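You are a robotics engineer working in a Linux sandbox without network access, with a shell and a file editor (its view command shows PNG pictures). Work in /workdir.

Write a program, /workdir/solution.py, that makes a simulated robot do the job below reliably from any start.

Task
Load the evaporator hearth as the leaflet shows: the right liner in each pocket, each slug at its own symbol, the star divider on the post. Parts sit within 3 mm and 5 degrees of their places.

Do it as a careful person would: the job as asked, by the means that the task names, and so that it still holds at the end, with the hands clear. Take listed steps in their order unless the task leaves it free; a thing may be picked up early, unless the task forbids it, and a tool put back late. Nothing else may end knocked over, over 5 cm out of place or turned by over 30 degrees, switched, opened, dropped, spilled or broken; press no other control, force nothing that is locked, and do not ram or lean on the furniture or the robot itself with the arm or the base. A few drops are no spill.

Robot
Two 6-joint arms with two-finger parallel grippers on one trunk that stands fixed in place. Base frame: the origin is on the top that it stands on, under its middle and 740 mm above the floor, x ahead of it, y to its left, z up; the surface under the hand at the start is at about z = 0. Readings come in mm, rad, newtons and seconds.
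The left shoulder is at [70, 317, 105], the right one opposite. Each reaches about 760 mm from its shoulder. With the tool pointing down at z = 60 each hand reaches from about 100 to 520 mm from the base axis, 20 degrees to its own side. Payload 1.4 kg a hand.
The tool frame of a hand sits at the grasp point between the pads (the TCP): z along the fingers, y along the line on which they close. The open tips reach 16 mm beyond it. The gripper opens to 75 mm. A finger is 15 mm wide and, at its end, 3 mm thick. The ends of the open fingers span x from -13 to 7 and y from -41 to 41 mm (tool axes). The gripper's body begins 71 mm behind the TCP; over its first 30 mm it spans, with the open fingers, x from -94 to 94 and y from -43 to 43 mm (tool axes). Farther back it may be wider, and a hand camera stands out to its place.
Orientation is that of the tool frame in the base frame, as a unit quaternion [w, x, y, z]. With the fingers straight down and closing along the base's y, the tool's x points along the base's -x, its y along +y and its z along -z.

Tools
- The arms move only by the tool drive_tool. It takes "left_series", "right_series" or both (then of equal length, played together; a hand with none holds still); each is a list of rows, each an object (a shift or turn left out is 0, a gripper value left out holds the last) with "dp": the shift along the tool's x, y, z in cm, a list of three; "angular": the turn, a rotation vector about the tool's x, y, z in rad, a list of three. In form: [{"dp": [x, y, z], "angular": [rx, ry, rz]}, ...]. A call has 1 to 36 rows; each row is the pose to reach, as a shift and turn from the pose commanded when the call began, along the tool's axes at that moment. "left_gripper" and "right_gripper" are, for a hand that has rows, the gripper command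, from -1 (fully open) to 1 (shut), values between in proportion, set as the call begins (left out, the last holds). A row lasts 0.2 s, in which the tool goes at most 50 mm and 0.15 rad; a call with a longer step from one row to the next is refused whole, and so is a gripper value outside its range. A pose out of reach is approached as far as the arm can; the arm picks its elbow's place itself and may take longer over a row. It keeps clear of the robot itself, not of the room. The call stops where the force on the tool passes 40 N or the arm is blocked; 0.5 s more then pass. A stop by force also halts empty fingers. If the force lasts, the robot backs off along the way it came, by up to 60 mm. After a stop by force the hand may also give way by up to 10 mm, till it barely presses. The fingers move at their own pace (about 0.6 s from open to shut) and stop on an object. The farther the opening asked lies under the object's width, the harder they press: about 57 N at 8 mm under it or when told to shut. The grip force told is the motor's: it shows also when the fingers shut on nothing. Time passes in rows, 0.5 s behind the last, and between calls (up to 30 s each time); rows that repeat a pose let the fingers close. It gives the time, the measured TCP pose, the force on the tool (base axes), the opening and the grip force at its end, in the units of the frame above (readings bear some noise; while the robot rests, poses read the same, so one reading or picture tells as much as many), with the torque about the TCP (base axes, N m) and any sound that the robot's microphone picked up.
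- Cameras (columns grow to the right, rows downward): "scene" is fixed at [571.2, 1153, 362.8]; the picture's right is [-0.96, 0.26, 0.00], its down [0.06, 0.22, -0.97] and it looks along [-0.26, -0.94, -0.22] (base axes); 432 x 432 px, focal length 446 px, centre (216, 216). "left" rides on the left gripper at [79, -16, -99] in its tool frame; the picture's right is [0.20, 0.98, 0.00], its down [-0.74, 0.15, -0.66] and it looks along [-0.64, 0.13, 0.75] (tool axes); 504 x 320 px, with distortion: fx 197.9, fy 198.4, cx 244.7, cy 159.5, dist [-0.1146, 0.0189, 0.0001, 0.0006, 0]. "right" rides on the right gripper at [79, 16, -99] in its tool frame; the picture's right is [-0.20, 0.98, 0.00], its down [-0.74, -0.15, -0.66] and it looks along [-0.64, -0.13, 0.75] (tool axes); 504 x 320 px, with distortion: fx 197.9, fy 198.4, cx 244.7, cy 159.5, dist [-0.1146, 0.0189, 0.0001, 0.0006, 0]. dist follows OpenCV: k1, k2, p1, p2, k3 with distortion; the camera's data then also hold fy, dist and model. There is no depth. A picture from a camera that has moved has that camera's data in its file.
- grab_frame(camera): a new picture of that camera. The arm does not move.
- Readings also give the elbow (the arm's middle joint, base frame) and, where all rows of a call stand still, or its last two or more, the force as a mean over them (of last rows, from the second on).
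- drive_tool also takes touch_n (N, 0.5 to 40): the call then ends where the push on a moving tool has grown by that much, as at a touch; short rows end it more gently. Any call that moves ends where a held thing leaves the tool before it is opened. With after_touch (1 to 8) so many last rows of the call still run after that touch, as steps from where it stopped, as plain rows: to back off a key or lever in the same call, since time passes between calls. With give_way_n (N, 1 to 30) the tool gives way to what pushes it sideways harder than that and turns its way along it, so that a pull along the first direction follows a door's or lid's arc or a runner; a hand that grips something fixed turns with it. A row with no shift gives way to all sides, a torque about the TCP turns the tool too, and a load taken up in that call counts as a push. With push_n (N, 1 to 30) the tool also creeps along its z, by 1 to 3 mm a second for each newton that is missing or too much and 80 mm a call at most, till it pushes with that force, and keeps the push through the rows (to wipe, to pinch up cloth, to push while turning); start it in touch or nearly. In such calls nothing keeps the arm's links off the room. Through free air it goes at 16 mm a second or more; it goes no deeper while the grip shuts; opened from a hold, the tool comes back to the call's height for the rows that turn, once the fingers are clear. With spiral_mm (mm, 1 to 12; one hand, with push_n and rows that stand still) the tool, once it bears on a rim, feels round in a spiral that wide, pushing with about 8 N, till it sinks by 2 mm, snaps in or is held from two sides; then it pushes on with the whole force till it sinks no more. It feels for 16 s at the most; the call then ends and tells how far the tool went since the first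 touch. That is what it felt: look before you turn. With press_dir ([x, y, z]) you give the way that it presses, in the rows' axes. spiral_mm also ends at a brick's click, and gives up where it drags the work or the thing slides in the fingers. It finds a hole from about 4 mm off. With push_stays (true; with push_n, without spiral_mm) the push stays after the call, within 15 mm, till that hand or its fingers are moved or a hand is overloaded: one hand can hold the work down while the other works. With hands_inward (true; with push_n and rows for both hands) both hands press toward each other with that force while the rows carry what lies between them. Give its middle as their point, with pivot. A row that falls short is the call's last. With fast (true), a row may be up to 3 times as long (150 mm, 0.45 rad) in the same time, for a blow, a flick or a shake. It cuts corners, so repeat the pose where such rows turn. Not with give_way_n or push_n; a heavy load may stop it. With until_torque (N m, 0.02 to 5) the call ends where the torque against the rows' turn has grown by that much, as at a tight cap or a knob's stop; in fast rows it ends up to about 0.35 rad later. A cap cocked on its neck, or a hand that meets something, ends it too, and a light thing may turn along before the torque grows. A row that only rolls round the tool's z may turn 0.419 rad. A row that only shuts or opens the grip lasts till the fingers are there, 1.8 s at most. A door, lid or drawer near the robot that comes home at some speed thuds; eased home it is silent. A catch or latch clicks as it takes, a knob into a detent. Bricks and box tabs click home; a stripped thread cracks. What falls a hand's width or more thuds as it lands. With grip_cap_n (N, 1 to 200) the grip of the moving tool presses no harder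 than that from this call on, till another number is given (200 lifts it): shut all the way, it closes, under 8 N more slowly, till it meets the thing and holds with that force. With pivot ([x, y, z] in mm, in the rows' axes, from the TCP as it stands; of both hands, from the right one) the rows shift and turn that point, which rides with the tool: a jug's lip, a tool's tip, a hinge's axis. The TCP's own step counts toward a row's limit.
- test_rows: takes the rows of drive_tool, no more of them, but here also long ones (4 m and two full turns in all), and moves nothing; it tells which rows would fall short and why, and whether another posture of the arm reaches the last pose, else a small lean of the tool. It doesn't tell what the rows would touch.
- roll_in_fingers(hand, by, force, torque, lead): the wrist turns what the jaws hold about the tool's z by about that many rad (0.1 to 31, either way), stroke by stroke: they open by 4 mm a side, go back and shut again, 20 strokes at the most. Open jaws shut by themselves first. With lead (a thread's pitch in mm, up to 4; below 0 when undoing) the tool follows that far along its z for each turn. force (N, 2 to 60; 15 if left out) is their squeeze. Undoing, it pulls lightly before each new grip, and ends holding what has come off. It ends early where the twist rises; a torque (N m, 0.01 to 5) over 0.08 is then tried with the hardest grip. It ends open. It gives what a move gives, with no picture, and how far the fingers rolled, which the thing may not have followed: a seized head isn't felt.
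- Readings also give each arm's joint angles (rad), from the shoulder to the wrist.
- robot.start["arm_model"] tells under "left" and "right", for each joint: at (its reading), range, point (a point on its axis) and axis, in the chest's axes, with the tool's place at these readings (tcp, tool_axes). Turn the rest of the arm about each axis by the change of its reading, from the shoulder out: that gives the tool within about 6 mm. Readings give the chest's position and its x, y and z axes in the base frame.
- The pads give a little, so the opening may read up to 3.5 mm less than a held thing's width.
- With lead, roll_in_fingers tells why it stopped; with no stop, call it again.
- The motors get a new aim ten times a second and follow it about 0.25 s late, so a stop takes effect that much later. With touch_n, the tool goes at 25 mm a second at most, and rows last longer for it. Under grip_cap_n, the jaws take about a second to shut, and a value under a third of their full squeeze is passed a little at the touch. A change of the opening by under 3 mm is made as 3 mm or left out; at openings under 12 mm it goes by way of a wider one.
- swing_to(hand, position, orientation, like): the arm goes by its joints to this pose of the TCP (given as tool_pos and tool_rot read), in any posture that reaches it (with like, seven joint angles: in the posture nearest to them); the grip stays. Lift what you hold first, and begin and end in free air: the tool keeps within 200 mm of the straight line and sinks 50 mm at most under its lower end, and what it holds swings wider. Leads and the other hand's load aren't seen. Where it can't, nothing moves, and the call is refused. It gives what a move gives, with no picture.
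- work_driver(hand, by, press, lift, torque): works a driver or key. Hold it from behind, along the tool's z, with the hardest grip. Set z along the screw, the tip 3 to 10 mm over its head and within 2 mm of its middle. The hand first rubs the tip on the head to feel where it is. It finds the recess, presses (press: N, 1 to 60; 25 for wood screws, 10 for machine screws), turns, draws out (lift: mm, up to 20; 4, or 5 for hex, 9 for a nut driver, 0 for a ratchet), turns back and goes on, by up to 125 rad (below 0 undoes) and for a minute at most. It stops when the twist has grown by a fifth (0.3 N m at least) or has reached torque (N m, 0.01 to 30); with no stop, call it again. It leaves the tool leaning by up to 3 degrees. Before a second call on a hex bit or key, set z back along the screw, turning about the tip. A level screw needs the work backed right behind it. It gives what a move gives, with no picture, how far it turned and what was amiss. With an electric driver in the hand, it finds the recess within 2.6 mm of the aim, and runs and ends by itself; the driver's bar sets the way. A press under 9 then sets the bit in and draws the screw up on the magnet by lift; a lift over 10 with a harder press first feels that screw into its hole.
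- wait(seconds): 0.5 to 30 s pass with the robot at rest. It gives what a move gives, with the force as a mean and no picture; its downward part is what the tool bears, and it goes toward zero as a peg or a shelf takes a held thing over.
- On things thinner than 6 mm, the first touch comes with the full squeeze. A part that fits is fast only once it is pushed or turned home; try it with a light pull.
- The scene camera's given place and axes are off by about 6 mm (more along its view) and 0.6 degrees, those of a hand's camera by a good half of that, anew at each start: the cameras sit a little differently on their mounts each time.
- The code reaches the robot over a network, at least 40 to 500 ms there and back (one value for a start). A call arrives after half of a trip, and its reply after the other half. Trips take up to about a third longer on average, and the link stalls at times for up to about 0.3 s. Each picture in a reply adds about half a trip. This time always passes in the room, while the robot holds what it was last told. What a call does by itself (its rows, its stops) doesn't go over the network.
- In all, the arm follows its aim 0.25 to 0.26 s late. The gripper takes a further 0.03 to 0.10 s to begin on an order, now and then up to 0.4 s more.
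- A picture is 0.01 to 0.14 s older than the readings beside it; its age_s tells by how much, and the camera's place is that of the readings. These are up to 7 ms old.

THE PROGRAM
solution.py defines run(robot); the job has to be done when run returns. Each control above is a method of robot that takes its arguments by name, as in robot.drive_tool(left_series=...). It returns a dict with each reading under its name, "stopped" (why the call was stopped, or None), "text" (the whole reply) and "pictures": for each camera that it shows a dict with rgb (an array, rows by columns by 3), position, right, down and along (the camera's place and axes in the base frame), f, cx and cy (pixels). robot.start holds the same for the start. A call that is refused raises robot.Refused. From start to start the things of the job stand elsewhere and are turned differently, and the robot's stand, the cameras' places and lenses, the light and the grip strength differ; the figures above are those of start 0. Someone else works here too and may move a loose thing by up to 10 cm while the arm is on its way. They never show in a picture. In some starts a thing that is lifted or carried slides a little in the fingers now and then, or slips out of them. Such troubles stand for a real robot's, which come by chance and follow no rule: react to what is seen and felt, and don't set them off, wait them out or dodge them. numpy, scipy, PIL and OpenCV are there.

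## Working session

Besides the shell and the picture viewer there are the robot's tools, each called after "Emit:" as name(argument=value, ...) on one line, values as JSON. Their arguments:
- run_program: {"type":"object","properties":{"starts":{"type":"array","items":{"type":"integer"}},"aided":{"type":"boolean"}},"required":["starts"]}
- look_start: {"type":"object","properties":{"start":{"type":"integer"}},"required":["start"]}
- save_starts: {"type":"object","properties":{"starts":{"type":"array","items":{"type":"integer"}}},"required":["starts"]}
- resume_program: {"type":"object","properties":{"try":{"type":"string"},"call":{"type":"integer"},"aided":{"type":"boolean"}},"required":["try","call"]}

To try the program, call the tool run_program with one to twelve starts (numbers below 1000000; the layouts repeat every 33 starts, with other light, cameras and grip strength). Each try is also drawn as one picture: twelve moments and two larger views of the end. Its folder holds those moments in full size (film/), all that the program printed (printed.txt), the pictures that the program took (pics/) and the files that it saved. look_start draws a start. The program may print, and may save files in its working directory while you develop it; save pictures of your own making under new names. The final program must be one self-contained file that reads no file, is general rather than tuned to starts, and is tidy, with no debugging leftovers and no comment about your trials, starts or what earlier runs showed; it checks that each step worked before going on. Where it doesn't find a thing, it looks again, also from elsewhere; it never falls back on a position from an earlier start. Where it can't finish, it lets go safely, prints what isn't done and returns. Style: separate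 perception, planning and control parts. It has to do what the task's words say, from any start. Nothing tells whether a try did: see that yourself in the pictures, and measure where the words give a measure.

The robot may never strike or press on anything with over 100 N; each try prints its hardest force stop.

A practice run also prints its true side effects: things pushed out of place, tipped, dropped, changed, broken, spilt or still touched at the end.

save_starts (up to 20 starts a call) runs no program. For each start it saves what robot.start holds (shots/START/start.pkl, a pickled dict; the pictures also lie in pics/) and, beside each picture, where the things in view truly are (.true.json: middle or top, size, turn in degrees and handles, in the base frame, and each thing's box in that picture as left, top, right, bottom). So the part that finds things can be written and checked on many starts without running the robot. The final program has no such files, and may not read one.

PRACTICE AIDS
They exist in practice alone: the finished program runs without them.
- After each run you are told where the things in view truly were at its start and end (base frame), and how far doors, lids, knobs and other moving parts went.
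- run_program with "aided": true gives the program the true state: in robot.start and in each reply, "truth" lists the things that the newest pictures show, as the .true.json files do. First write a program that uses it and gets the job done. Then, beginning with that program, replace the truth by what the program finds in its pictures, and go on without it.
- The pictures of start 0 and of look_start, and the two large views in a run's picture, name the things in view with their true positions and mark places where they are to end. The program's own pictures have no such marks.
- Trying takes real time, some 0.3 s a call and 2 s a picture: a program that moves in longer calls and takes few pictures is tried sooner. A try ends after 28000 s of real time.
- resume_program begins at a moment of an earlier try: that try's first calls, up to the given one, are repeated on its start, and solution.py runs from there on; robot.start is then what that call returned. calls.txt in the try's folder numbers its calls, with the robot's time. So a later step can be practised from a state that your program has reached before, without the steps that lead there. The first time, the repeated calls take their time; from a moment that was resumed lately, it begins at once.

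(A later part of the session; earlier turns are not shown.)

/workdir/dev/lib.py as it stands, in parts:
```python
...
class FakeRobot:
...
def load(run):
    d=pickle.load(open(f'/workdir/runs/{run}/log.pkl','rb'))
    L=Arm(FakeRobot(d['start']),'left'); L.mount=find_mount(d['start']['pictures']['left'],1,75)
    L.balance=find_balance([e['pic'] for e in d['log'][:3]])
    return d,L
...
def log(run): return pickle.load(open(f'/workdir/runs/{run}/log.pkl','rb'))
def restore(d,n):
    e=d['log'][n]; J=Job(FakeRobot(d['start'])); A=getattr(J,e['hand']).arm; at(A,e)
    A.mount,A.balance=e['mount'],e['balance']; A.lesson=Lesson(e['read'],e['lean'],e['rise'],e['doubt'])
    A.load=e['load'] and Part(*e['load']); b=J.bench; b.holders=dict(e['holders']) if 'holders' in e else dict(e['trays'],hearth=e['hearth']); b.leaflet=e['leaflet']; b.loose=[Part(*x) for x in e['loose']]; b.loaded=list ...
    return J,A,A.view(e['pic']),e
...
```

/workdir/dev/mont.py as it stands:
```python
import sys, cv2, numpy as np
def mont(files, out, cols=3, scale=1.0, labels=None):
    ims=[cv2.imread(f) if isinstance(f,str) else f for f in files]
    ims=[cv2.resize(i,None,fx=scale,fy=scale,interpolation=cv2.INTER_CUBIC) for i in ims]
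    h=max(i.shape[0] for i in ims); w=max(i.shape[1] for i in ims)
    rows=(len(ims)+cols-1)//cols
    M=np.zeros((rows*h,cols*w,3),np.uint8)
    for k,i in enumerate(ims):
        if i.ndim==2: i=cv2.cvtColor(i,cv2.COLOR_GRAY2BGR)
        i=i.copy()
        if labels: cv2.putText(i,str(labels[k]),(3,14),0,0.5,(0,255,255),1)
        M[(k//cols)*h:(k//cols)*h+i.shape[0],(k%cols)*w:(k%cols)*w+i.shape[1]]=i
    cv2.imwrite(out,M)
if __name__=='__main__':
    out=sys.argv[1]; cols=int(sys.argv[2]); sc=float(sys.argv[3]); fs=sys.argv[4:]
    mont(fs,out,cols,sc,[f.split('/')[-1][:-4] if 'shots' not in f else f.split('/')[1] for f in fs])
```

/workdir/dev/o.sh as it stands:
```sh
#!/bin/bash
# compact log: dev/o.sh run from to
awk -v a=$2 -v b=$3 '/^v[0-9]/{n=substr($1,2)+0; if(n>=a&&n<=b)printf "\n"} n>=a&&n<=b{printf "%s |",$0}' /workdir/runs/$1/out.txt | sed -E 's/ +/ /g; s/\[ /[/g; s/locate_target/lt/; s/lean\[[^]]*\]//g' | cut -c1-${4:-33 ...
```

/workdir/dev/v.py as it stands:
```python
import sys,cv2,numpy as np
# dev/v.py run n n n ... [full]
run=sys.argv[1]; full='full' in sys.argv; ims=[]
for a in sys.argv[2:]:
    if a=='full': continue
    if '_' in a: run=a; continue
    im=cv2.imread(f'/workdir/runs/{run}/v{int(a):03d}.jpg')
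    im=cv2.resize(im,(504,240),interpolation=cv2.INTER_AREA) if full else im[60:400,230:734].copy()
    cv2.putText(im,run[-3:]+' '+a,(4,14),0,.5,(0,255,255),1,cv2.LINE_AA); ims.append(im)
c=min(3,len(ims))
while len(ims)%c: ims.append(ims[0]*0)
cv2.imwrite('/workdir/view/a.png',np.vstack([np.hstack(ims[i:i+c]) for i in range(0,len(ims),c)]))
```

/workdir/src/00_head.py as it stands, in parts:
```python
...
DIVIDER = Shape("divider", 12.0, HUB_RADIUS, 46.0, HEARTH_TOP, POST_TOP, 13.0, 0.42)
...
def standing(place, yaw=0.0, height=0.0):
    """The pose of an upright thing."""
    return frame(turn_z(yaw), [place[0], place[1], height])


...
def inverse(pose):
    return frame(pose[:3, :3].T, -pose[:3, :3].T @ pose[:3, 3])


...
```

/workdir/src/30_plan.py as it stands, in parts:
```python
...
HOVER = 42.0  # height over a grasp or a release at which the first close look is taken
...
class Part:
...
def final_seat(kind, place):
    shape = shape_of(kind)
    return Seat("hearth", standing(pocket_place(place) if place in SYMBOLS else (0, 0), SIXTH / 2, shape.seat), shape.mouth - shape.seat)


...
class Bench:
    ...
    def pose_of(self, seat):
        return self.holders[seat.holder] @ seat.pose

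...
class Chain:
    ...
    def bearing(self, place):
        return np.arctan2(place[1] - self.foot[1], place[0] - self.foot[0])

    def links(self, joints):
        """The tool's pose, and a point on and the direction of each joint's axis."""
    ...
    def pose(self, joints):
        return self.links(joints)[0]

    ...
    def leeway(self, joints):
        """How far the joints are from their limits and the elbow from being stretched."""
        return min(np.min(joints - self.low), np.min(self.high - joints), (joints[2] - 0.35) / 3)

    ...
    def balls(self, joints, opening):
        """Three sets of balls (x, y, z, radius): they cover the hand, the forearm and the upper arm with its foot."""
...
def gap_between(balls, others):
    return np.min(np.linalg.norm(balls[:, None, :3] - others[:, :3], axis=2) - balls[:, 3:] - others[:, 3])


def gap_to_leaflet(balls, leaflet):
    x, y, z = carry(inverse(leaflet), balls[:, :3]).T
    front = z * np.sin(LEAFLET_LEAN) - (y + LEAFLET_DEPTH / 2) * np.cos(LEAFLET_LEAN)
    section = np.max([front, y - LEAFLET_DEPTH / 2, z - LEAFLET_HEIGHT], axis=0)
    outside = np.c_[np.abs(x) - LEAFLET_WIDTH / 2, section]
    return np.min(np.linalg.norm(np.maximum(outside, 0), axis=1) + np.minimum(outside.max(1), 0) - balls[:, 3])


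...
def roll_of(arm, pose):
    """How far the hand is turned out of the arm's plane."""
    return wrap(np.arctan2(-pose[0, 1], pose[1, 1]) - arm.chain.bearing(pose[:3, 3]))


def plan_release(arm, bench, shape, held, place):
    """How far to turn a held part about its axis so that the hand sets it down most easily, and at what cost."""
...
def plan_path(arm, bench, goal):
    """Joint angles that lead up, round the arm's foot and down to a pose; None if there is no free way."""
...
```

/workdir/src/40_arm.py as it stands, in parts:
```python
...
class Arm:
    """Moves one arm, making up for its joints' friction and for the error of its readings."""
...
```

```bash
cd /workdir && grep -A2 "^v\(5[2-5]\|6[89]\|70\) " runs/016_start44/out.txt | grep -v "^--" | sed -E 's/ +/ /g' | cut -c1-90 | paste - - - ; python3 dev/v.py 016_start44 53 54 55 68 69 70 full
```

```text
v52 t265 scan/look_at [160.8 -42. 191.7] tilt 17 roll -0 open 74.9 F [-1.8 6.4 -5.3]	 level q0.84 s0.98 d[ 6.7 -0.6] lean[0.1 1.7] rise -9.2 	 stock [('Cu', 207, -23), ('Ge', 247, -72), ('Au', 150, -150), ('SiO2', 198, -110), ('Al',
v53 t270 pick/locate [244.1 -71.3 78.3] tilt 6 roll 0 open 51.1 F [-1. -0.4 -1.2]	 level q0.60 s0.72 d[-2.6 0.7] lean[-0.3 3.1] rise -1.4 	 cup 0.68 [4.1 4.2]
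v54 t273 pick/locate [246.8 -67.7 49.1] tilt 5 roll -0 open 51.1 F [ 2.5 -6.7 1.8]	 level q0.62 s0.64 d[6.8 2.4] lean[-0.2 3.1] rise -1.4 	 cup 0.54 [-4.6 -3.9]
v55 t279 pick/locate [250. -67.8 34.7] tilt 6 roll -1 open 29.5 F [-1.5 0.8 1.1]	 level q0.69 s0.61 d[-1. 1.1] lean[-0.2 3.1] rise -1.4 	 cup 0.57 [0.1 0.2]
v68 t329 pick/locate [ 144.6 -145.1 79.5] tilt 17 roll 0 open 50.0 F [ 1.7 -4.4 2.6]	 level q0.66 s0.66 d[ 6.5 -7.9] lean[0.4 2.9] rise -4.2 	 cup 0.73 [0.3 3.5]
v69 t332 pick/locate [ 152.7 -150.6 54.7] tilt 18 roll -1 open 50.0 F [-0.6 -1.1 3. ]	 level q0.68 s0.58 d[ 0.6 -0.6] lean[0.5 2.9] rise -4.3 	 cup 0.68 [-0.3 0.6]
v70 t343 pick/locate [ 151.1 -150.6 34.1] tilt 17 roll -1 open 29.9 F [ 2.4 -8.7 1. ]	 level q0.80 s0.47 d[-5.1 9.9] lean[-0.4 3.5] rise -12.2 	 cup 0.74 [ 2.2 -4.9]
```

View /workdir/view/a.png

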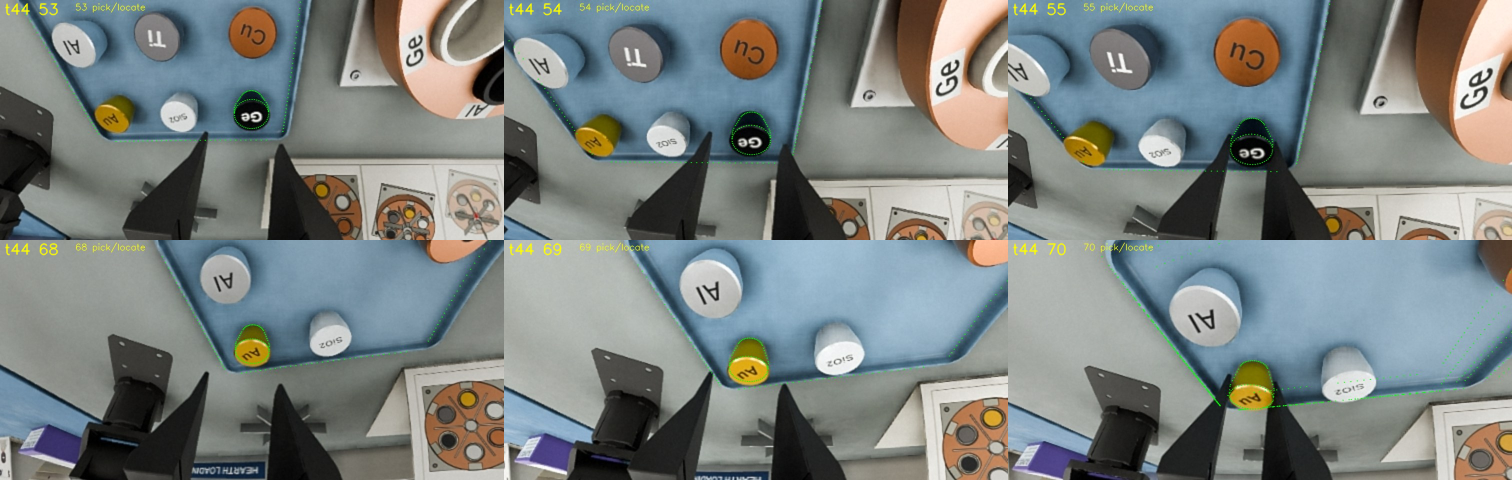

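```bash
cd /workdir && cat > /tmp/t.py <<'EOF'
exec(open('/workdir/dev/lib.py').read())
for run in ('016_start59','016_start58','016_start52','016_start44','013_start3','013_start55'):
    d=log(run); L=d['log']; A=Arm(FakeRobot(d['start']),'left'); X=[];Y=[]
    for e,nx in zip(L,L[1:]):
        if e['hand']=='left' and nx['hand']=='left' and e['tag']==nx['tag'] and 'locate' in e['tag']:
            p=e['read']; X.append([1,np.linalg.norm(p[:2,3]-A.chain.foot)/100-3,A.chain.bearing(p[:3,3]),p[2,3]/100-.7,np.arctan2(-p[2,0],-p[2,2])]); Y.append([nx['rise'],*np.degrees(nx['lean'][:2])])
    X=np.array(X);Y=np.array(Y); c=np.linalg.lstsq(X,Y,rcond=None)[0]
    print(run[-2:],'rise',c[:,0].round(1),'leanx',c[:,1].round(1),'leany',c[:,2].round(1),'res',(1.48*np.median(abs(Y-X@c),0)))
EOF
python3 /tmp/t.py| sed -E 's/ +/ /g'
```

```text
59 rise [ 1.9 -1.9 6.1 1.7 11.1] leanx [-2.6 -0.1 -1.1 -0.2 2.5] leany [-2.8 0.3 -0.7 -0. 0.3] res [0.89 0.23 0.17]
58 rise [ 0.9 -1.1 4. 2.9 -9.4] leanx [-0.6 0.1 -0.6 -0.1 -0.7] leany [ 1.4 0.3 -0.6 -0.1 -0.1] res [0.77 0.14 0.13]
52 rise [ -1.7 -1. 0.8 0.3 -11.2] leanx [ 0.2 -0.1 -0.8 -0.6 -4.6] leany [ 3.2 0.3 -0. -0.5 -0.9] res [0.92 0.29 0.2 ]
44 rise [ 1.4 -0.8 4.4 0.5 -7. ] leanx [-0.7 0. -0.8 -0.3 -1.3] leany [ 1.8 0.3 -0.7 -0.1 0. ] res [0.85 0.19 0.18]
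t3 rise [ 2. -0.9 3.5 1.1 -11.9] leanx [-1.8 -0.2 -0.3 -0.1 2.2] leany [-1.3 0.3 -0.3 -0.1 2.1] res [0.69 0.26 0.21]
55 rise [ 1.8 -1.2 2.8 1.9 -8. ] leanx [ 1.2 -0.1 -0.4 -0.1 2.1] leany [ 1.3 0.3 -0.3 -0.3 0.3] res [0.97 0.19 0.34]
```

```bash
cd /workdir && cat > /tmp/t.py <<'EOF'
exec(open('/workdir/dev/lib.py').read())
from scipy.optimize import least_squares
D=np.degrees
for hand in ('left','right'):
  R=[]
  for ri,run in enumerate(sys.argv[1:]):
    d=log(run); A=Arm(FakeRobot(d['start']),hand)
    for m in d['moves']:
        if m['pace']!=6 or m['hand']!=hand or m['aim'] is None or m['aim0'] is None: continue
        reach=np.linalg.norm(A.chain.links(m['got'])[1][3,:2]-A.chain.foot)/100-3
        R.append([D(m['want']-m['start']),D(m['got']-m['start']),D(m['aim']-m['start']),D(m['aim0']-m['start']),reach*np.ones(6)])
  R=np.array(R)
  for j in range(6):
    w,g,a,p,reach=R[R[:,0,j]!=0][:,:,j].T; s=np.sign(w)
    def f(x):
        m=s*(x[0]+x[1]*reach)+x[2]; e=np.exp(-abs(w)/0.9)
        lead=m+e*np.where(p*s>0,x[3]*(p-m),-x[4]*m)
        return g-s*np.maximum(s*(a-lead),0)
    r=least_squares(f,[.5,0,0,.5,0],loss='soft_l1',f_scale=.2); print(hand,j,len(w),r.x,'sd',(1.48*np.median(abs(r.fun))).round(2),'was',(1.48*np.median(abs(g-w))).round(2))
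EOF
python3 /tmp/t.py 016_start44 016_start59 016_start52 016_start58 013_start3 013_start55; cp /tmp/t.py dev/fr.py; tail -22 runs/016_start52/out.txt | head -8 | cut -c1-200; dev/o.sh 016_start59 95 104 200
```

```text
left 0 573 [ 0.39  0.03 -0.03  0.54  0.69] sd 0.12 was 0.16
left 1 608 [ 1.05  0.31 -0.2   0.61  0.17] sd 0.19 was 0.32
left 2 623 [ 0.69 -0.08 -0.15  0.95 -0.11] sd 0.22 was 0.31
left 3 585 [ 0.45 -0.06 -0.06  0.9  -0.33] sd 0.2 was 0.24
left 4 525 [ 0.57  0.01 -0.01  0.22  0.31] sd 0.12 was 0.14
left 5 542 [ 0.47  0.01 -0.01  0.45  0.02] sd 0.15 was 0.15
right 0 43 [ 0.71 -1.67  0.    1.48  0.56] sd 0.17 was 1.08
right 1 35 [ 1.16 -0.5  -0.38  0.05  0.15] sd 0.21 was 0.27
right 2 35 [ 0.44  0.04  0.17  1.51 -5.41] sd 0.2 was 0.27
right 3 36 [ 0.49  0.13 -0.1   1.18 -0.51] sd 0.17 was 0.19
right 4 28 [ 1.18 -0.03  0.03  1.18  0.8 ] sd 0.05 was 0.14
right 5 39 [ 0.64 -1.32 -0.08 -0.24  0.39] sd 0.17 was 0.2
   TROUBLE the left arm can't reach along a straight line
   TROUBLE the left arm can't reach along a straight line
    plan_path None 
   TROUBLE the left arm has no free way
   TROUBLE the left arm can't reach along a straight line
   TROUBLE the left arm can't reach along a straight line
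   TROUBLE the left arm can't reach along a straight line
    plan_path None 

v95 t506 run/load [313.8 181.8 125.3] tilt 7 roll 1 open 40.3 F [0.2 -0.4 -3.3] | level q0.71 s0.88 d[-0.9 -0.3]  rise 0.7 | seating SiO2 0.88 [-0.5 0. ] 0.99 1.0 [-3.4 1. 5. ] [-0.8 -2.1 0. ] |
v96 t512 pick/locate [316.6 -34. 85.6] tilt 11 roll -0 open 44.2 F [1.3 -1.1 0.9] | level q0.19 s0.19 None | TROUBLE the divider isn't where it was |
v97 t521 scan/look_at [290.9 6.8 187.1] tilt 16 roll -1 open 75.0 F [1.7 -2.5 0.6] | level q0.82 s0.61 d[2.6 1.1]  rise -2.3 | level q0.31 s0.20 None | stock [] ODD | star 0.6 [364.1 -278.8] |
v98 t539 scan/look_at [254.9 -215.5 148. ] tilt 46 roll 41 open 75.0 F [0.6 6.5 -1.6] | level q0.63 s1.00 d[-14.8 10.6]  rise -10.9 | stock [('divider', 353, -282)] | plan_grasp None | plan_grasp None
v99 t571 relay/look_at [219.6 -89.6 179.1] tilt 11 roll 7 open 75.0 F [-4.1 -3. -3.3] | level q0.84 s0.65 d[-2.8 -11.5]  rise 0.2 |
v100 t576 scan/look_at [323.6 -329.4 164.8] tilt 10 roll 6 open 75.0 F [-0.3 1. 0.7] | level q0.91 s0.95 d[2.8 2.6]  rise -0.4 | stock [('divider', 343, -292)] |
v101 t580 pick/locate [341.1 -290.8 88. ] tilt 5 roll -1 open 44.0 F [-1.3 -0.2 0.9] | level q0.86 s0.98 d[1.1 -0.5]  rise 0.0 |
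v102 t583 pick/locate [341.7 -293.1 68.1] tilt 6 roll 0 open 44.0 F [1.4 1.2 2.7] | level q0.83 s0.93 d[0.1 -1.7]  rise 0.1 |
v103 t590 pick/locate [342.4 -295.4 47.1] tilt 5 roll 1 open 23.3 F [-5.3 1. 0.5] | level q0.80 s0.88 d[-0.5 -0.7]  rise -0.1 |
v104 t598 place/locate_seat [208. -57.3 90.4] tilt 5 roll 11 open 23.3 F [-0.1 0.3 -1. ] | fix_held q0.63/0.63 top[-1.1 -0. 0.6] was[-1.2 0. 1. ] rot[-0.2 -0.3 -0.2] | level q0.82 s0.41 d[0.5 2.5]  ri
```

```bash
cd /workdir && grep -h "star\|tray" runs/016*/out.txt | sed -E 's/ +/ /g' | paste -s; dev/o.sh 016_start52 102 104 200; cat > /tmp/t.py <<'EOF'
exec(open('/workdir/dev/lib.py').read())
d=log('016_start52'); J,A,v,e=restore(d,104); b=J.bench; p=b.loose.pop(); A.load=Part('divider',inverse(A.pose)@p.pose)
seat=final_seat('divider','post'); yaw,c=plan_release(A,b,DIVIDER,A.load.pose,b.pose_of(seat)); g=b.pose_of(seat)@standing((0,0),yaw,HOVER)@inverse(A.load.pose)
print(yaw,c,g[:3,3],roll_of(A,g),b.leaflet[:2,3])
_c=crowding
def crowding(arm,bench,j,o,sp=None):
    r=_c(arm,bench,j,o,sp)
    if r>.8: h,f,u=arm.chain.balls(j,o); print(round(r,2),arm.chain.pose(j)[:3,3].round(),round(arm.chain.leeway(j),2),round(gap_between(h,u)),round(gap_to_leaflet(np.vstack([h,f]),bench.leaflet)))
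    return r
_j=A.joints_for
def jf(p):
    r=_j(p)
    if r is None or A.chain.leeway(r)<=.04: print('x',p[:3,3].round(),None if r is None else r.round(2),end=';')
    return r
A.joints_for=jf
print(plan_path(A,b,g) is None, A.chain.low,A.chain.high)
EOF
python3 /tmp/t.py | cut -c1-900
```

```text
 tray liner 0.92 [442.2 304. ]	 tray slug 0.9 [174.2 -88. ]	 star 0.54 [ 262. -282.2]	 tray liner 0.86 [286.1 552. ]	 tray slug 0.9 [174.1 52. ]	 star 0.64 [462.2 -61.1]	 tray liner 0.94 [486. 463.9]	 tray slug 0.77 [154. 131.9]	 star 0.65 [ 275.2 -156.3]	 tray liner 0.92 [450. 335.9]	 tray slug 0.85 [222. -36.1]	 star 0.51 [331.2 -23.9]	 star 0.6 [ 364.1 -278.8]

v102 t543 pick/locate [462.9 -49.3 90.4] tilt 23 roll -0 open 44.2 F [-5.6 4.3 -1.4] | level q0.79 s1.00 d[-7.7 2.6]  rise -9.4 |
v103 t546 pick/locate [475.5 -36.4 59.8] tilt 22 roll -2 open 44.2 F [6.8 -7.2 1.4] | level q0.80 s0.92 d[2. 2.8]  rise -10.4 |
v104 t561 pick/locate [476.6 -36.6 47. ] tilt 23 roll -2 open 23.5 F [5.9 -5.8 0.4] | level q0.77 s0.93 d[0.1 -0.5]  rise -10.6 | plan_path None | TROUBLE the left arm has no free way | TROUBLE the le

5.235987755982989 0.31427847596264796 [209.37 296.57 145.  ] 1.0475949198532355 [507.11 310.84]
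x [477. -37. 140.] None;1.0 [460.  34. 151.] 0.21 156 28
1.67 [449.  68. 151.] 0.27 166 11
1.87 [435.  99. 152.] 0.33 166 13
1.78 [419. 129. 152.] 0.37 161 31
1.5 [401. 157. 153.] 0.41 153 48
1.04 [382. 182. 153.] 0.45 143 67
x [477. -37. 140.] None;x [480.  -8. 140.] None;1.34 [481.  48. 151.] 0.17 148 5
1.99 [476.  77. 152.] 0.22 159 -13
2.38 [468. 106. 152.] 0.27 167 -14
2.41 [455. 134. 153.] 0.31 170 -1
2.19 [438. 162. 153.] 0.36 168 15
1.71 [416. 188. 153.] 0.4 162 35
1.16 [390. 213. 154.] 0.44 152 60
x [477. -37. 140.] None;1.16 [439.  49. 151.] 0.27 166 30
1.63 [417.  87. 151.] 0.35 164 29
1.36 [393. 121. 152.] 0.41 152 52
0.9 [370. 152. 152.] 0.45 136 76
x [477. -37. 140.] None;1.0 [460.  34. 173.] 0.15 135 33
1.47 [449.  68. 183.] 0.21 142 25
1.5 [435.  99. 191.] 0.26 144 31
1.45 [419. 129. 197.] 0.3 143 52
1.01 [401. 157. 201.] 0.33 140 70
x [477. -37. 140.] None;x [491. -16. 140.] None;x [504.   6. 141.] None;x [513.  29. 141.] None;x [518.  55. 141.] None;0.95 [513.  29. 151.] 0.1 146 7
1.56 [518.  55. 152.] 0.13 155 -14
2.23 [517.  82. 152.] 0.09 131 -34
2.45 [509. 111. 153.] 0.16 150 -38
2.56 [494. 141. 153.] 0.23 166 -34
2.47 [472. 171. 153.] 0.3 175 -16
2.21 [442. 199. 154.] 0.36 174 12
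1.43 [406. 226. 154.] 0.42 163 46
x [477. -37. 140.] None;1.31 [417.  63. 151.] 0.33 167 40
1.25 [384. 106. 151.] 0.41 151 57
x [477. -37. 140.] None;x [480.  -8. 154.] None;x [482.  20. 167.] None;x [481.  48. 178.] [0.56 0.81 0.44 1.44 1.68 0.19];1.31 [481.  48. 189.] 0.14 140 15
1.7 [476.  77. 199.] 0.09 108 7
1.88 [468. 106. 206.] 0.14 117 11
1.98 [455. 134. 211.] 0.19 127 25
1.59 [438. 162. 213.] 0.23 137 42
1.12 [416. 188. 212.] 0.25 142 62
x [477. -37. 140.] None;1.2 [424.  58. 177.] 0.26 152 46
1.09 [395. 100. 189.] 0.33 144 64
True [-2.58 -1.54  0.03 -1.54  0.03 -2.06] [3.02 2.06 3.05 1.54 3.11 2.06]
```

```bash
cd /workdir && wc -l src/*.py dev/*.py && cat src/00_head.py src/10_view.py src/15_plan_view.py
```

```text
   147 src/00_head.py
   197 src/10_view.py
    99 src/15_plan_view.py
    68 src/20_hearth.py
    84 src/22_around.py
   166 src/24_parts.py
   337 src/30_plan.py
   193 src/40_arm.py
   177 src/50_scout.py
   178 src/60_job.py
    80 dev/base.py
     9 dev/bias.py
   118 dev/core.py
    34 dev/e1.py
    62 dev/e2.py
    27 dev/e3.py
    42 dev/e4.py
    26 dev/e5.py
     9 dev/ed.py
    20 dev/f1.py
    57 dev/f2.py
    19 dev/fr.py
    23 dev/h.py
    30 dev/hb.py
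    73 dev/lib.py
    20 dev/m1.py
    62 dev/m2.py
    43 dev/m3.py
    36 dev/m4.py
    16 dev/mont.py
    18 dev/p1.py
     9 dev/s.py
    64 dev/trace.py
    12 dev/v.py
     2 dev/z.py
  2557 total
"""Loads the evaporator hearth: six liners, six slugs and the star divider.

The arm's readings are only good to some millimetres and degrees, so every pick and every
placement is steered by the hand's camera, which sees fingers, part and target in one picture.
Lengths are in mm, angles in rad, poses are 4 x 4 matrices in the base frame.
"""

import contextlib
import itertools
from dataclasses import dataclass, field

import cv2
import numpy as np
from scipy.spatial.transform import Rotation

# ======================================================================================
# The job and its things
# ======================================================================================

SYMBOLS = ("Au", "Ti", "Ge", "Al", "Cu", "SiO2")  # anticlockwise round the hearth
LINERS = ("graphite", "alumina", "molybdenum")
LEAFLET_STEPS = (  # (part, its place), in the leaflet's order
    ("graphite", "Al"), ("graphite", "Ti"), ("graphite", "SiO2"),
    ("alumina", "Ge"), ("molybdenum", "Cu"), ("molybdenum", "Au"),
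    ("Ge", "Ge"), ("Ti", "Ti"), ("Au", "Au"),
    ("Al", "Al"), ("Cu", "Cu"), ("SiO2", "SiO2"),
    ("divider", "post"),
)

HEARTH_RADIUS, HEARTH_TOP = 88.0, 56.0
POCKET_RING, POCKET_RADIUS, POCKET_FLOOR = 52.0, 18.5, 41.0
LABEL_INNER, LABEL_OUTER, LABEL_WIDTH = 74.5, 86.5, 24.0
POST_RADIUS, POST_TOP = 7.5, 72.0
TRAY_SIZES = {"liner": (230.0, 160.0), "slug": (200.0, 140.0)}
TRAY_FLOOR, TRAY_RIM = 4.0, 12.0
LINER_BORE = 15.6
BLADE_REACH, BLADE_HEIGHT, BLADE_THICKNESS = 70.0, 17.5, 2.8
HUB_RADIUS, KNOB_RADIUS = 13.0, 10.0
LEAFLET_WIDTH, LEAFLET_DEPTH, LEAFLET_HEIGHT, LEAFLET_LEAN = 420.0, 193.0, 265.0, 0.47


@dataclass(frozen=True)
class Shape:
    """A kind of part. Its frame sits at the middle of its foot."""

    name: str
    radius: float  # where it is gripped
    foot: float  # radius of its foot
    height: float
    seat: float  # height of its foot in the loaded hearth
    mouth: float  # height that its foot has to clear on the way there
    bite: float  # how far the fingertips reach below its top
    steepest: float  # the most that the hand may lean to it when seating it


LINER = Shape("liner", 19.0, 14.0, 23.0, POCKET_FLOOR, HEARTH_TOP, 8.0, 0.68)
SLUG = Shape("slug", 15.0, 10.5, 24.0, POCKET_FLOOR + 4.0, POCKET_FLOOR + LINER.height, 8.0, 0.58)
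DIVIDER = Shape("divider", 12.0, HUB_RADIUS, 46.0, HEARTH_TOP, POST_TOP, 13.0, 0.42)


def shape_of(kind):
    return LINER if kind in (*LINERS, "liner") else SLUG if kind in (*SYMBOLS, "slug") else DIVIDER


class Trouble(Exception):
    """A step did not work."""


# ======================================================================================
# Geometry
# ======================================================================================

UP = np.array([0.0, 0.0, 1.0])
SIXTH = np.pi / 3


def turn(vector):
    return cv2.Rodrigues(np.asarray(vector, float))[0]


def turn_z(angle):
    return turn(angle * UP)


def turn_vector(axes):
    return Rotation.from_matrix(axes).as_rotvec()


def frame(axes, origin):
    pose = np.eye(4)
    pose[:3, :3], pose[:3, 3] = axes, origin
    return pose


def standing(place, yaw=0.0, height=0.0):
    """The pose of an upright thing."""
    return frame(turn_z(yaw), [place[0], place[1], height])


def shifted(pose, shift):
    return frame(pose[:3, :3], pose[:3, 3] + shift)


def inverse(pose):
    return frame(pose[:3, :3].T, -pose[:3, :3].T @ pose[:3, 3])


def carry(pose, points):
    return np.asarray(points) @ pose[:3, :3].T + pose[:3, 3]


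def unit(vectors):
    return vectors / (np.linalg.norm(vectors, axis=-1, keepdims=True) + 1e-12)


def direction(angle):
    return np.stack([np.cos(angle), np.sin(angle)], -1)


def wrap(angle, period=2 * np.pi):
    return (angle + period / 2) % period - period / 2


def yaw_of(pose):
    return np.arctan2(pose[1, 0] - pose[0, 1], pose[0, 0] + pose[1, 1])


def tilt_of(pose):
    return np.arccos(np.clip(pose[2, 2], -1.0, 1.0))


def apart(one, other):
    """The distance between two poses, seen from above."""
    return np.linalg.norm(one[:2, 3] - other[:2, 3])


def grid(reach, step, first=(1.0, 0.0, 0.0), second=(0.0, 1.0, 0.0)):
    """Shifts that fill a square spanned by two directions."""
    steps = np.arange(-round(reach / step), round(reach / step) + 1) * step
    return np.array(list(itertools.product(steps, steps))) @ np.array([first, second])


def pocket_place(symbol):
    """The middle of a pocket in the hearth's frame."""
    return POCKET_RING * direction(SYMBOLS.index(symbol) * SIXTH)


# ======================================================================================
# Perception: outlines and their fit to a picture
# ======================================================================================
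# An outline has one row for each point on an edge: its place, the edge's direction (the thing
# lies to the left, seen from the camera) and the tint that the thing has more of than its ground.

ANY = np.zeros(3)
BRIGHT = np.full(3, 0.58)
BLUISH = np.array([-1.4, 0.0, 1.4])


def ring(radius, height, tint=ANY, centre=(0.0, 0.0), count=48):
    out = direction(np.arange(count) * 2 * np.pi / count)
    flat = np.zeros(count)
    return np.c_[centre + radius * out, flat + height, -out[:, 1], out[:, 0], flat, np.tile(tint, (count, 1))]


def stroke(start, end, count, tint=ANY):
    start, end = np.asarray(start, float), np.asarray(end, float)
    share = (np.arange(count)[:, None] + 1) / (count + 1)
    return np.c_[start + share * (end - start), np.tile(np.r_[unit(end - start), tint], (count, 1))]


def moved(pose, outline):
    return np.c_[carry(pose, outline[:, :3]), outline[:, 3:6] @ pose[:3, :3].T, outline[:, 6:]]


def facing(outline, eye):
    """For level edges: the sine of the angle at which the wall under each point shows to the eye."""
    return np.sum(np.cross(outline[:, 3:6], UP) * unit(eye - outline[:, :3]), axis=1)


@dataclass
class Fit:
    motion: np.ndarray  # takes the outline to where the picture shows it
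    quality: float  # share of the visible points that lie on a clear edge
    seen: float  # share of the points that are visible
    spread: np.ndarray  # standard deviations of shift and turn


class View:
    """A picture and the pose of the camera that took it."""

    def __init__(self, picture, pose, balance=1.0):
        self.pose = pose
        self.rgb = (np.asarray(picture["rgb"]) * balance / 255).astype(np.float32)
        self.focal = np.array([picture["f"], picture.get("fy", picture["f"])])
        self.middle = np.array([picture["cx"], picture["cy"]])
        self.distortion = np.array(picture.get("dist", np.zeros(5)), float)
        smooth = cv2.GaussianBlur(self.rgb, (0, 0), 0.6)
        self.slopes = [cv2.Scharr(smooth, -1, *order, scale=1 / 32) for order in ((1, 0), (0, 1))]
        self.free = np.zeros(self.rgb.shape[:2], np.uint8)
        self.free[2:-2, 2:-2] = 1

    @property
    def eye(self):
        return self.pose[:3, 3]

    def pixels(self, points):
        local = (np.asarray(points) - self.eye) @ self.pose[:3, :3]
        depth = np.maximum(local[..., 2], 0.3 * np.linalg.norm(local, axis=-1))
        x, y = local[..., 0] / depth, local[..., 1] / depth
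        k1, k2, p1, p2, _ = self.distortion
        r2 = x * x + y * y
        gain = 1 + k1 * r2 + k2 * r2 * r2
        bent = np.stack([x * gain + 2 * p1 * x * y + p2 * (r2 + 2 * x * x),
                         y * gain + p1 * (r2 + 2 * y * y) + 2 * p2 * x * y], -1)
        return bent * self.focal + self.middle

    @staticmethod
    def sample(image, pixels, mode=cv2.INTER_LINEAR):
        return cv2.remap(image, pixels.astype(np.float32), None, mode)

    def colours(self, points):
        """The colours at a table of points, and whether each is in sight."""
        pixels = self.pixels(points)
        return self.sample(self.rgb, pixels), self.sample(self.free, pixels, cv2.INTER_NEAREST) > 0

    def plan(self, pose, reach, step):
        """The picture redrawn on the x-y plane of a pose: colours, visibility and places."""
        x, y = (np.arange(-r, r + step / 2, step) for r in np.broadcast_to(reach, 2))
        places = carry(pose, np.dstack([*np.meshgrid(x, y), np.zeros((len(y), len(x)))]))
        return (*self.colours(places), places)

    def hide(self, corners, margin=2):
        """Marks what lies behind a convex body as out of sight."""
        hull = cv2.convexHull(np.round(self.pixels(corners)).astype(np.int32))
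        cv2.fillConvexPoly(self.free, hull, 0)
        cv2.polylines(self.free, [hull], True, 0, 2 * margin - 1)

    def trace(self, outline):
        """Where an outline's points show, and their outward normals in the picture."""
        at = self.pixels(outline[:, :3])
        along = unit(self.pixels(outline[:, :3] + 0.1 * outline[:, 3:6]) - at)
        return at, np.c_[-along[:, 1], along[:, 0]]

    def strength(self, pixels, normal, tint):
        """How steeply the colour changes across each edge, at several pixels for each."""
        slope = sum(self.sample(image, pixels, cv2.INTER_CUBIC) * normal[:, axis, None, None]
                    for axis, image in enumerate(self.slopes))
        signed = np.maximum(-np.einsum("nkc,nc->nk", slope, tint), 0.0)
        return np.where(tint.any(1)[:, None], signed, np.linalg.norm(slope, axis=2))

    def search(self, outline, shifts):
        """The shift that lays an outline best on the picture's edges, and its score."""
        _, normal = self.trace(outline)
        pixels = self.pixels(outline[:, None, :3] + shifts)
        across = self.strength(pixels, normal, outline[:, 6:]) ** 2
        along = self.strength(pixels, normal[:, ::-1] * [1, -1], 0 * outline[:, 6:]) ** 2
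        free = self.sample(self.free, pixels, cv2.INTER_NEAREST)
        score = (free * across / (across + 4 * along + 0.03 ** 2)).sum(0) / (free.sum(0) + 0.1 * len(outline))
        best = np.argmax(score - 0.002 * np.linalg.norm(shifts, axis=1))
        return shifts[best], score[best]

    def edges(self, at, normal, tint, reach):
        """For each point: how far off the nearest clear edge is, its weight, and whether it is in sight."""
        steps = np.arange(-reach - 0.5, reach + 0.51, 0.5)
        pixels = at[:, None] + normal[:, None] * steps[:, None]
        strength = self.strength(pixels, normal, tint)
        free = self.sample(self.free, pixels, cv2.INTER_NEAREST) > 0
        before, here, after = strength[:, :-2], strength[:, 1:-1], strength[:, 2:]
        peak = (here >= before) & (here > after) & (here > 0.01) & free[:, 1:-1]
        best = np.argmax(peak * here * np.exp(-(steps[1:-1] / reach) ** 2), axis=1)
        before, here, after, peak = (a[np.arange(len(at)), best] for a in (before, here, after, peak))
        offset = steps[best + 1] + peak * 0.25 * (after - before) / (np.abs(2 * here - before - after) + 1e-9)
        seen = free[:, len(steps) // 2]
        return offset, seen * peak * here ** 2 / (here ** 2 + 0.03 ** 2), seen

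    def fit(self, outline, pivot, spread, reaches=(3, 2, 1.5, 1.5)):
        """Moves an outline onto the edges; spread says how freely it shifts and turns in the pivot's axes."""
        local = moved(inverse(pivot), outline)
        prior = np.diag(1 / np.square(spread))
        step = np.zeros(6)
        for reach in reaches:
            pose = pivot @ frame(turn(step[3:]), step[:3])
            placed = moved(pose, local)
            at, normal = self.trace(placed)
            offset, weight, seen = self.edges(at, normal, local[:, 6:], reach)
            by_shift = np.stack([10 * np.sum((self.pixels(placed[:, :3] + 0.1 * axis) - at) * normal, axis=1)
                                 for axis in pose[:3, :3].T], axis=1)
            slope = np.c_[by_shift, np.cross(local[:, :3], by_shift)]
            change = np.zeros(6)
            for width in np.array([1.0, 0.7, 0.5, 0.4]) * reach:
                trust = weight / (1 + ((offset - slope @ change) / width) ** 2) ** 2 / (0.5 * reach) ** 2
                information = slope.T @ (trust[:, None] * slope) + prior
                change = np.linalg.solve(information, slope.T @ (trust * offset) - prior @ step)
            step += change
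        agreeing = weight * (np.abs(offset - slope @ change) < 1.0)
        return Fit(pivot @ frame(turn(step[3:]), step[:3]) @ inverse(pivot), agreeing.sum() / max(seen.sum(), 1),
                   seen.mean(), np.sqrt(np.diag(np.linalg.inv(information))))


# ======================================================================================
# Perception: the hand in its own camera
# ======================================================================================

FINGER_END = 14.1


def finger_corners(side, opening):
    """The corners of both fingers' silhouettes in the tool frame; side is 1 for the left hand, else -1."""
    end = [[-7.4, 0, FINGER_END], [5.6, 0, FINGER_END], [5.6, 2.7, FINGER_END], [5.6, 7.5, -12.6], [5.6, 23.2, -50.1]]
    near = np.array([[-49.9, 1.4, -45], *end, [5.6, 25.8, -61.9], [-40, 25.8, -61.9]])
    far = np.array([[-49.9, 0.0, -45], *end, [5.6, 23.0, -70.5], [-20, 23.0, -70.5]])
    return [(corners + [0, opening / 2, 0]) * [1, sign, 1] for corners, sign in ((near, -side), (far, side))]


def nominal_mount(side):
    axes = np.array([[0.2025, -0.7386, -0.643], [0.9793, 0.1527, 0.133], [0.0, -0.6566, 0.7543]])
    mirrored = np.diag([1, side, 1]) @ axes @ np.diag([side, 1, 1])
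    return frame(turn(turn_vector(mirrored)), [78.6, -16.1 * side, -99.5])


def find_mount(picture, side, opening):
    """The camera's true pose in the tool frame, from where it sees the fingers; None if it can't."""
    view = View(picture, nominal_mount(side))
    outline = np.vstack([stroke(*(start, end)[::sign], count, -BRIGHT)
                         for corners, sign in zip(finger_corners(side, opening), (side, -side))
                         for start, end, count in zip(corners, corners[1:], (14, 2, 2, 5, 12, 3, 5))])
    fit = view.fit(outline, view.pose, [2.5, 2.5, 5, 0.004, 0.004, 0.004], (18, 14, 10, 6, 4, 2, 1.5, 1, 1))
    return inverse(fit.motion) @ view.pose if fit.quality > 0.6 else None


def hide_hand(view, tool, side, opening):
    for corners in finger_corners(side, opening):
        view.hide(carry(tool, corners[:5]))
        view.hide(carry(tool, corners[[0, 4, 5, 6, 7]]))
    view.hide(carry(tool, list(itertools.product((-90, 6), (-60, 0, 60), (-66, -130)))))


def find_balance(pictures):
    """Gains that take the colour cast out of a camera's pictures of a mostly grey room."""
    colours = np.vstack([np.asarray(picture["rgb"])[::4, ::4].reshape(-1, 3) for picture in pictures]).astype(float)
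    colours = colours[(colours.min(1) > 70) & (colours.max(1) < 245)]
    return 1 / np.median(colours / colours.mean(1, keepdims=True), axis=0)


# ======================================================================================
# Perception: searching a level plane
# ======================================================================================

COARSE_TO_FINE = (8, 6, 4, 3, 2, 1.5, 1.5)  # pixels within which edges are sought, round by round
FULL_DOUBT = np.array([6.0, 0.06, 0.06])  # of the hand's height and lean, before any picture


def warmth(colours):
    """Above 0 for copper, below 0 for the blue of the trays."""
    return (colours[..., 0] - colours[..., 2]) / (colours.sum(-1) + 0.15)


class Chart:
    """A picture redrawn from above on a level plane, where flat outlines keep their shape."""

    def __init__(self, view, middle, height, reach, step):
        self.step = step
        self.colours, seen, self.places = view.plan(standing(middle, 0.0, height), reach, step)
        self.seen = cv2.erode(seen.astype(np.float32), np.ones((3, 3)))
        smooth = cv2.GaussianBlur(self.colours, (0, 0), 0.8)
        x, y = (cv2.Scharr(smooth, -1, *order, scale=1 / 32) for order in ((1, 0), (0, 1)))
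        weight = self.seen / ((x * x + y * y).sum(2) + 0.015 ** 2)
        self.grain = [(x * x - y * y).sum(2) * weight, 2 * (x * y).sum(2) * weight]

    def gather(self, image, offsets, weights=1.0):
        """For each place, the weighted sum of an image at offsets from it."""
        cells = np.round(offsets[:, :2] / self.step).astype(int)
        half = np.abs(cells).max()
        kernel = np.zeros((2 * half + 1, 2 * half + 1), np.float32)
        np.add.at(kernel, (half + cells[:, 1], half + cells[:, 0]), weights)
        return cv2.filter2D(image.astype(np.float32), -1, kernel, borderType=cv2.BORDER_CONSTANT)

    def visible(self, offsets):
        return 0.85 * self.gather(self.seen, offsets) + 0.15 * len(offsets)

    def cover(self, image, offsets):
        """For each place, the mean of an image over those offsets that are in sight."""
        return self.gather(image * self.seen, offsets) / self.visible(offsets)

    def match(self, outline):
        """For each place, how well the edges run along an outline laid there (1 at best)."""
        x, y = outline[:, 3], outline[:, 4]
        total = self.gather(self.grain[0], outline, y * y - x * x) + self.gather(self.grain[1], outline, -2 * x * y)
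        return total / self.visible(outline)

    def best(self, outline, yaws, bonus=0.0):
        """The score and the upright pose at which an outline matches best."""
        scores = np.array([self.match(moved(standing((0, 0), yaw), outline)) + bonus for yaw in yaws])
        index, row, column = np.unravel_index(scores.argmax(), scores.shape)
        return scores.max(), standing(self.places[row, column], yaws[index])


def disc(radius, step):
    offsets = grid(radius, step)
    return offsets[np.linalg.norm(offsets, axis=1) <= radius]


def unhidden(outline, eye, drums):
    """The points of an outline that no upright drum (x, y, radius, top) hides from the eye."""
    for x, y, radius, top in drums:
        start, height = outline[:, :2] - (x, y), outline[:, 2]
        way = (eye[:2] - outline[:, :2]) * ((top - height) / (eye[2] - height))[:, None]
        share = np.clip(-np.sum(start * way, axis=1) / (np.sum(way * way, axis=1) + 1e-9), 0, 1)
        outline = outline[(height > top - 0.5) | (np.linalg.norm(start + share[:, None] * way, axis=1) > radius + 1.5)]
    return outline


def level(arm, view, pose, outline, slack):
    """Fits the outline of a thing that stands on the bench and learns the hand's height and lean from it.

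    The thing is sought within slack of its pose. Returns its new pose, or None if it isn't there.
    """
    thought = view.pose @ inverse(arm.mount)
    tool = thought[:3, 3]

    def attempt(lift, reach, doubt):
        start = shifted(pose, lift * UP)
        start = shifted(start, view.search(moved(start, outline), grid(reach, max(1.0, reach / 12)))[0])
        fit = view.fit(moved(start, outline), frame(np.eye(3), tool), [15, 15, *doubt, 0.06],
                       COARSE_TO_FINE[0 if reach > 20 else 1 if reach > 10 else 3:])
        return fit, fit.motion @ start

    fit, found = attempt(0.0, slack, arm.doubt)
    if fit.quality < 0.6:
        afresh = max((attempt(lift, slack + 12, FULL_DOUBT) for lift in (-12, -6, 0, 6, 12)), key=lambda pair: pair[0].quality)
        if afresh[0].quality > max(fit.quality + 0.08, 0.5):
            fit, found = afresh
    level.fit = fit
    if fit.quality < 0.42 or fit.seen < 0.2:
        return None
    righting = turn(np.cross(found[:3, 2], UP))
    mend = frame(righting, tool - righting @ tool)
    mend[2, 3] -= (mend @ found)[2, 3]
    arm.believe(thought, mend @ thought, fit.spread[2:5])
    view.pose = mend @ view.pose
    return mend @ found
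```

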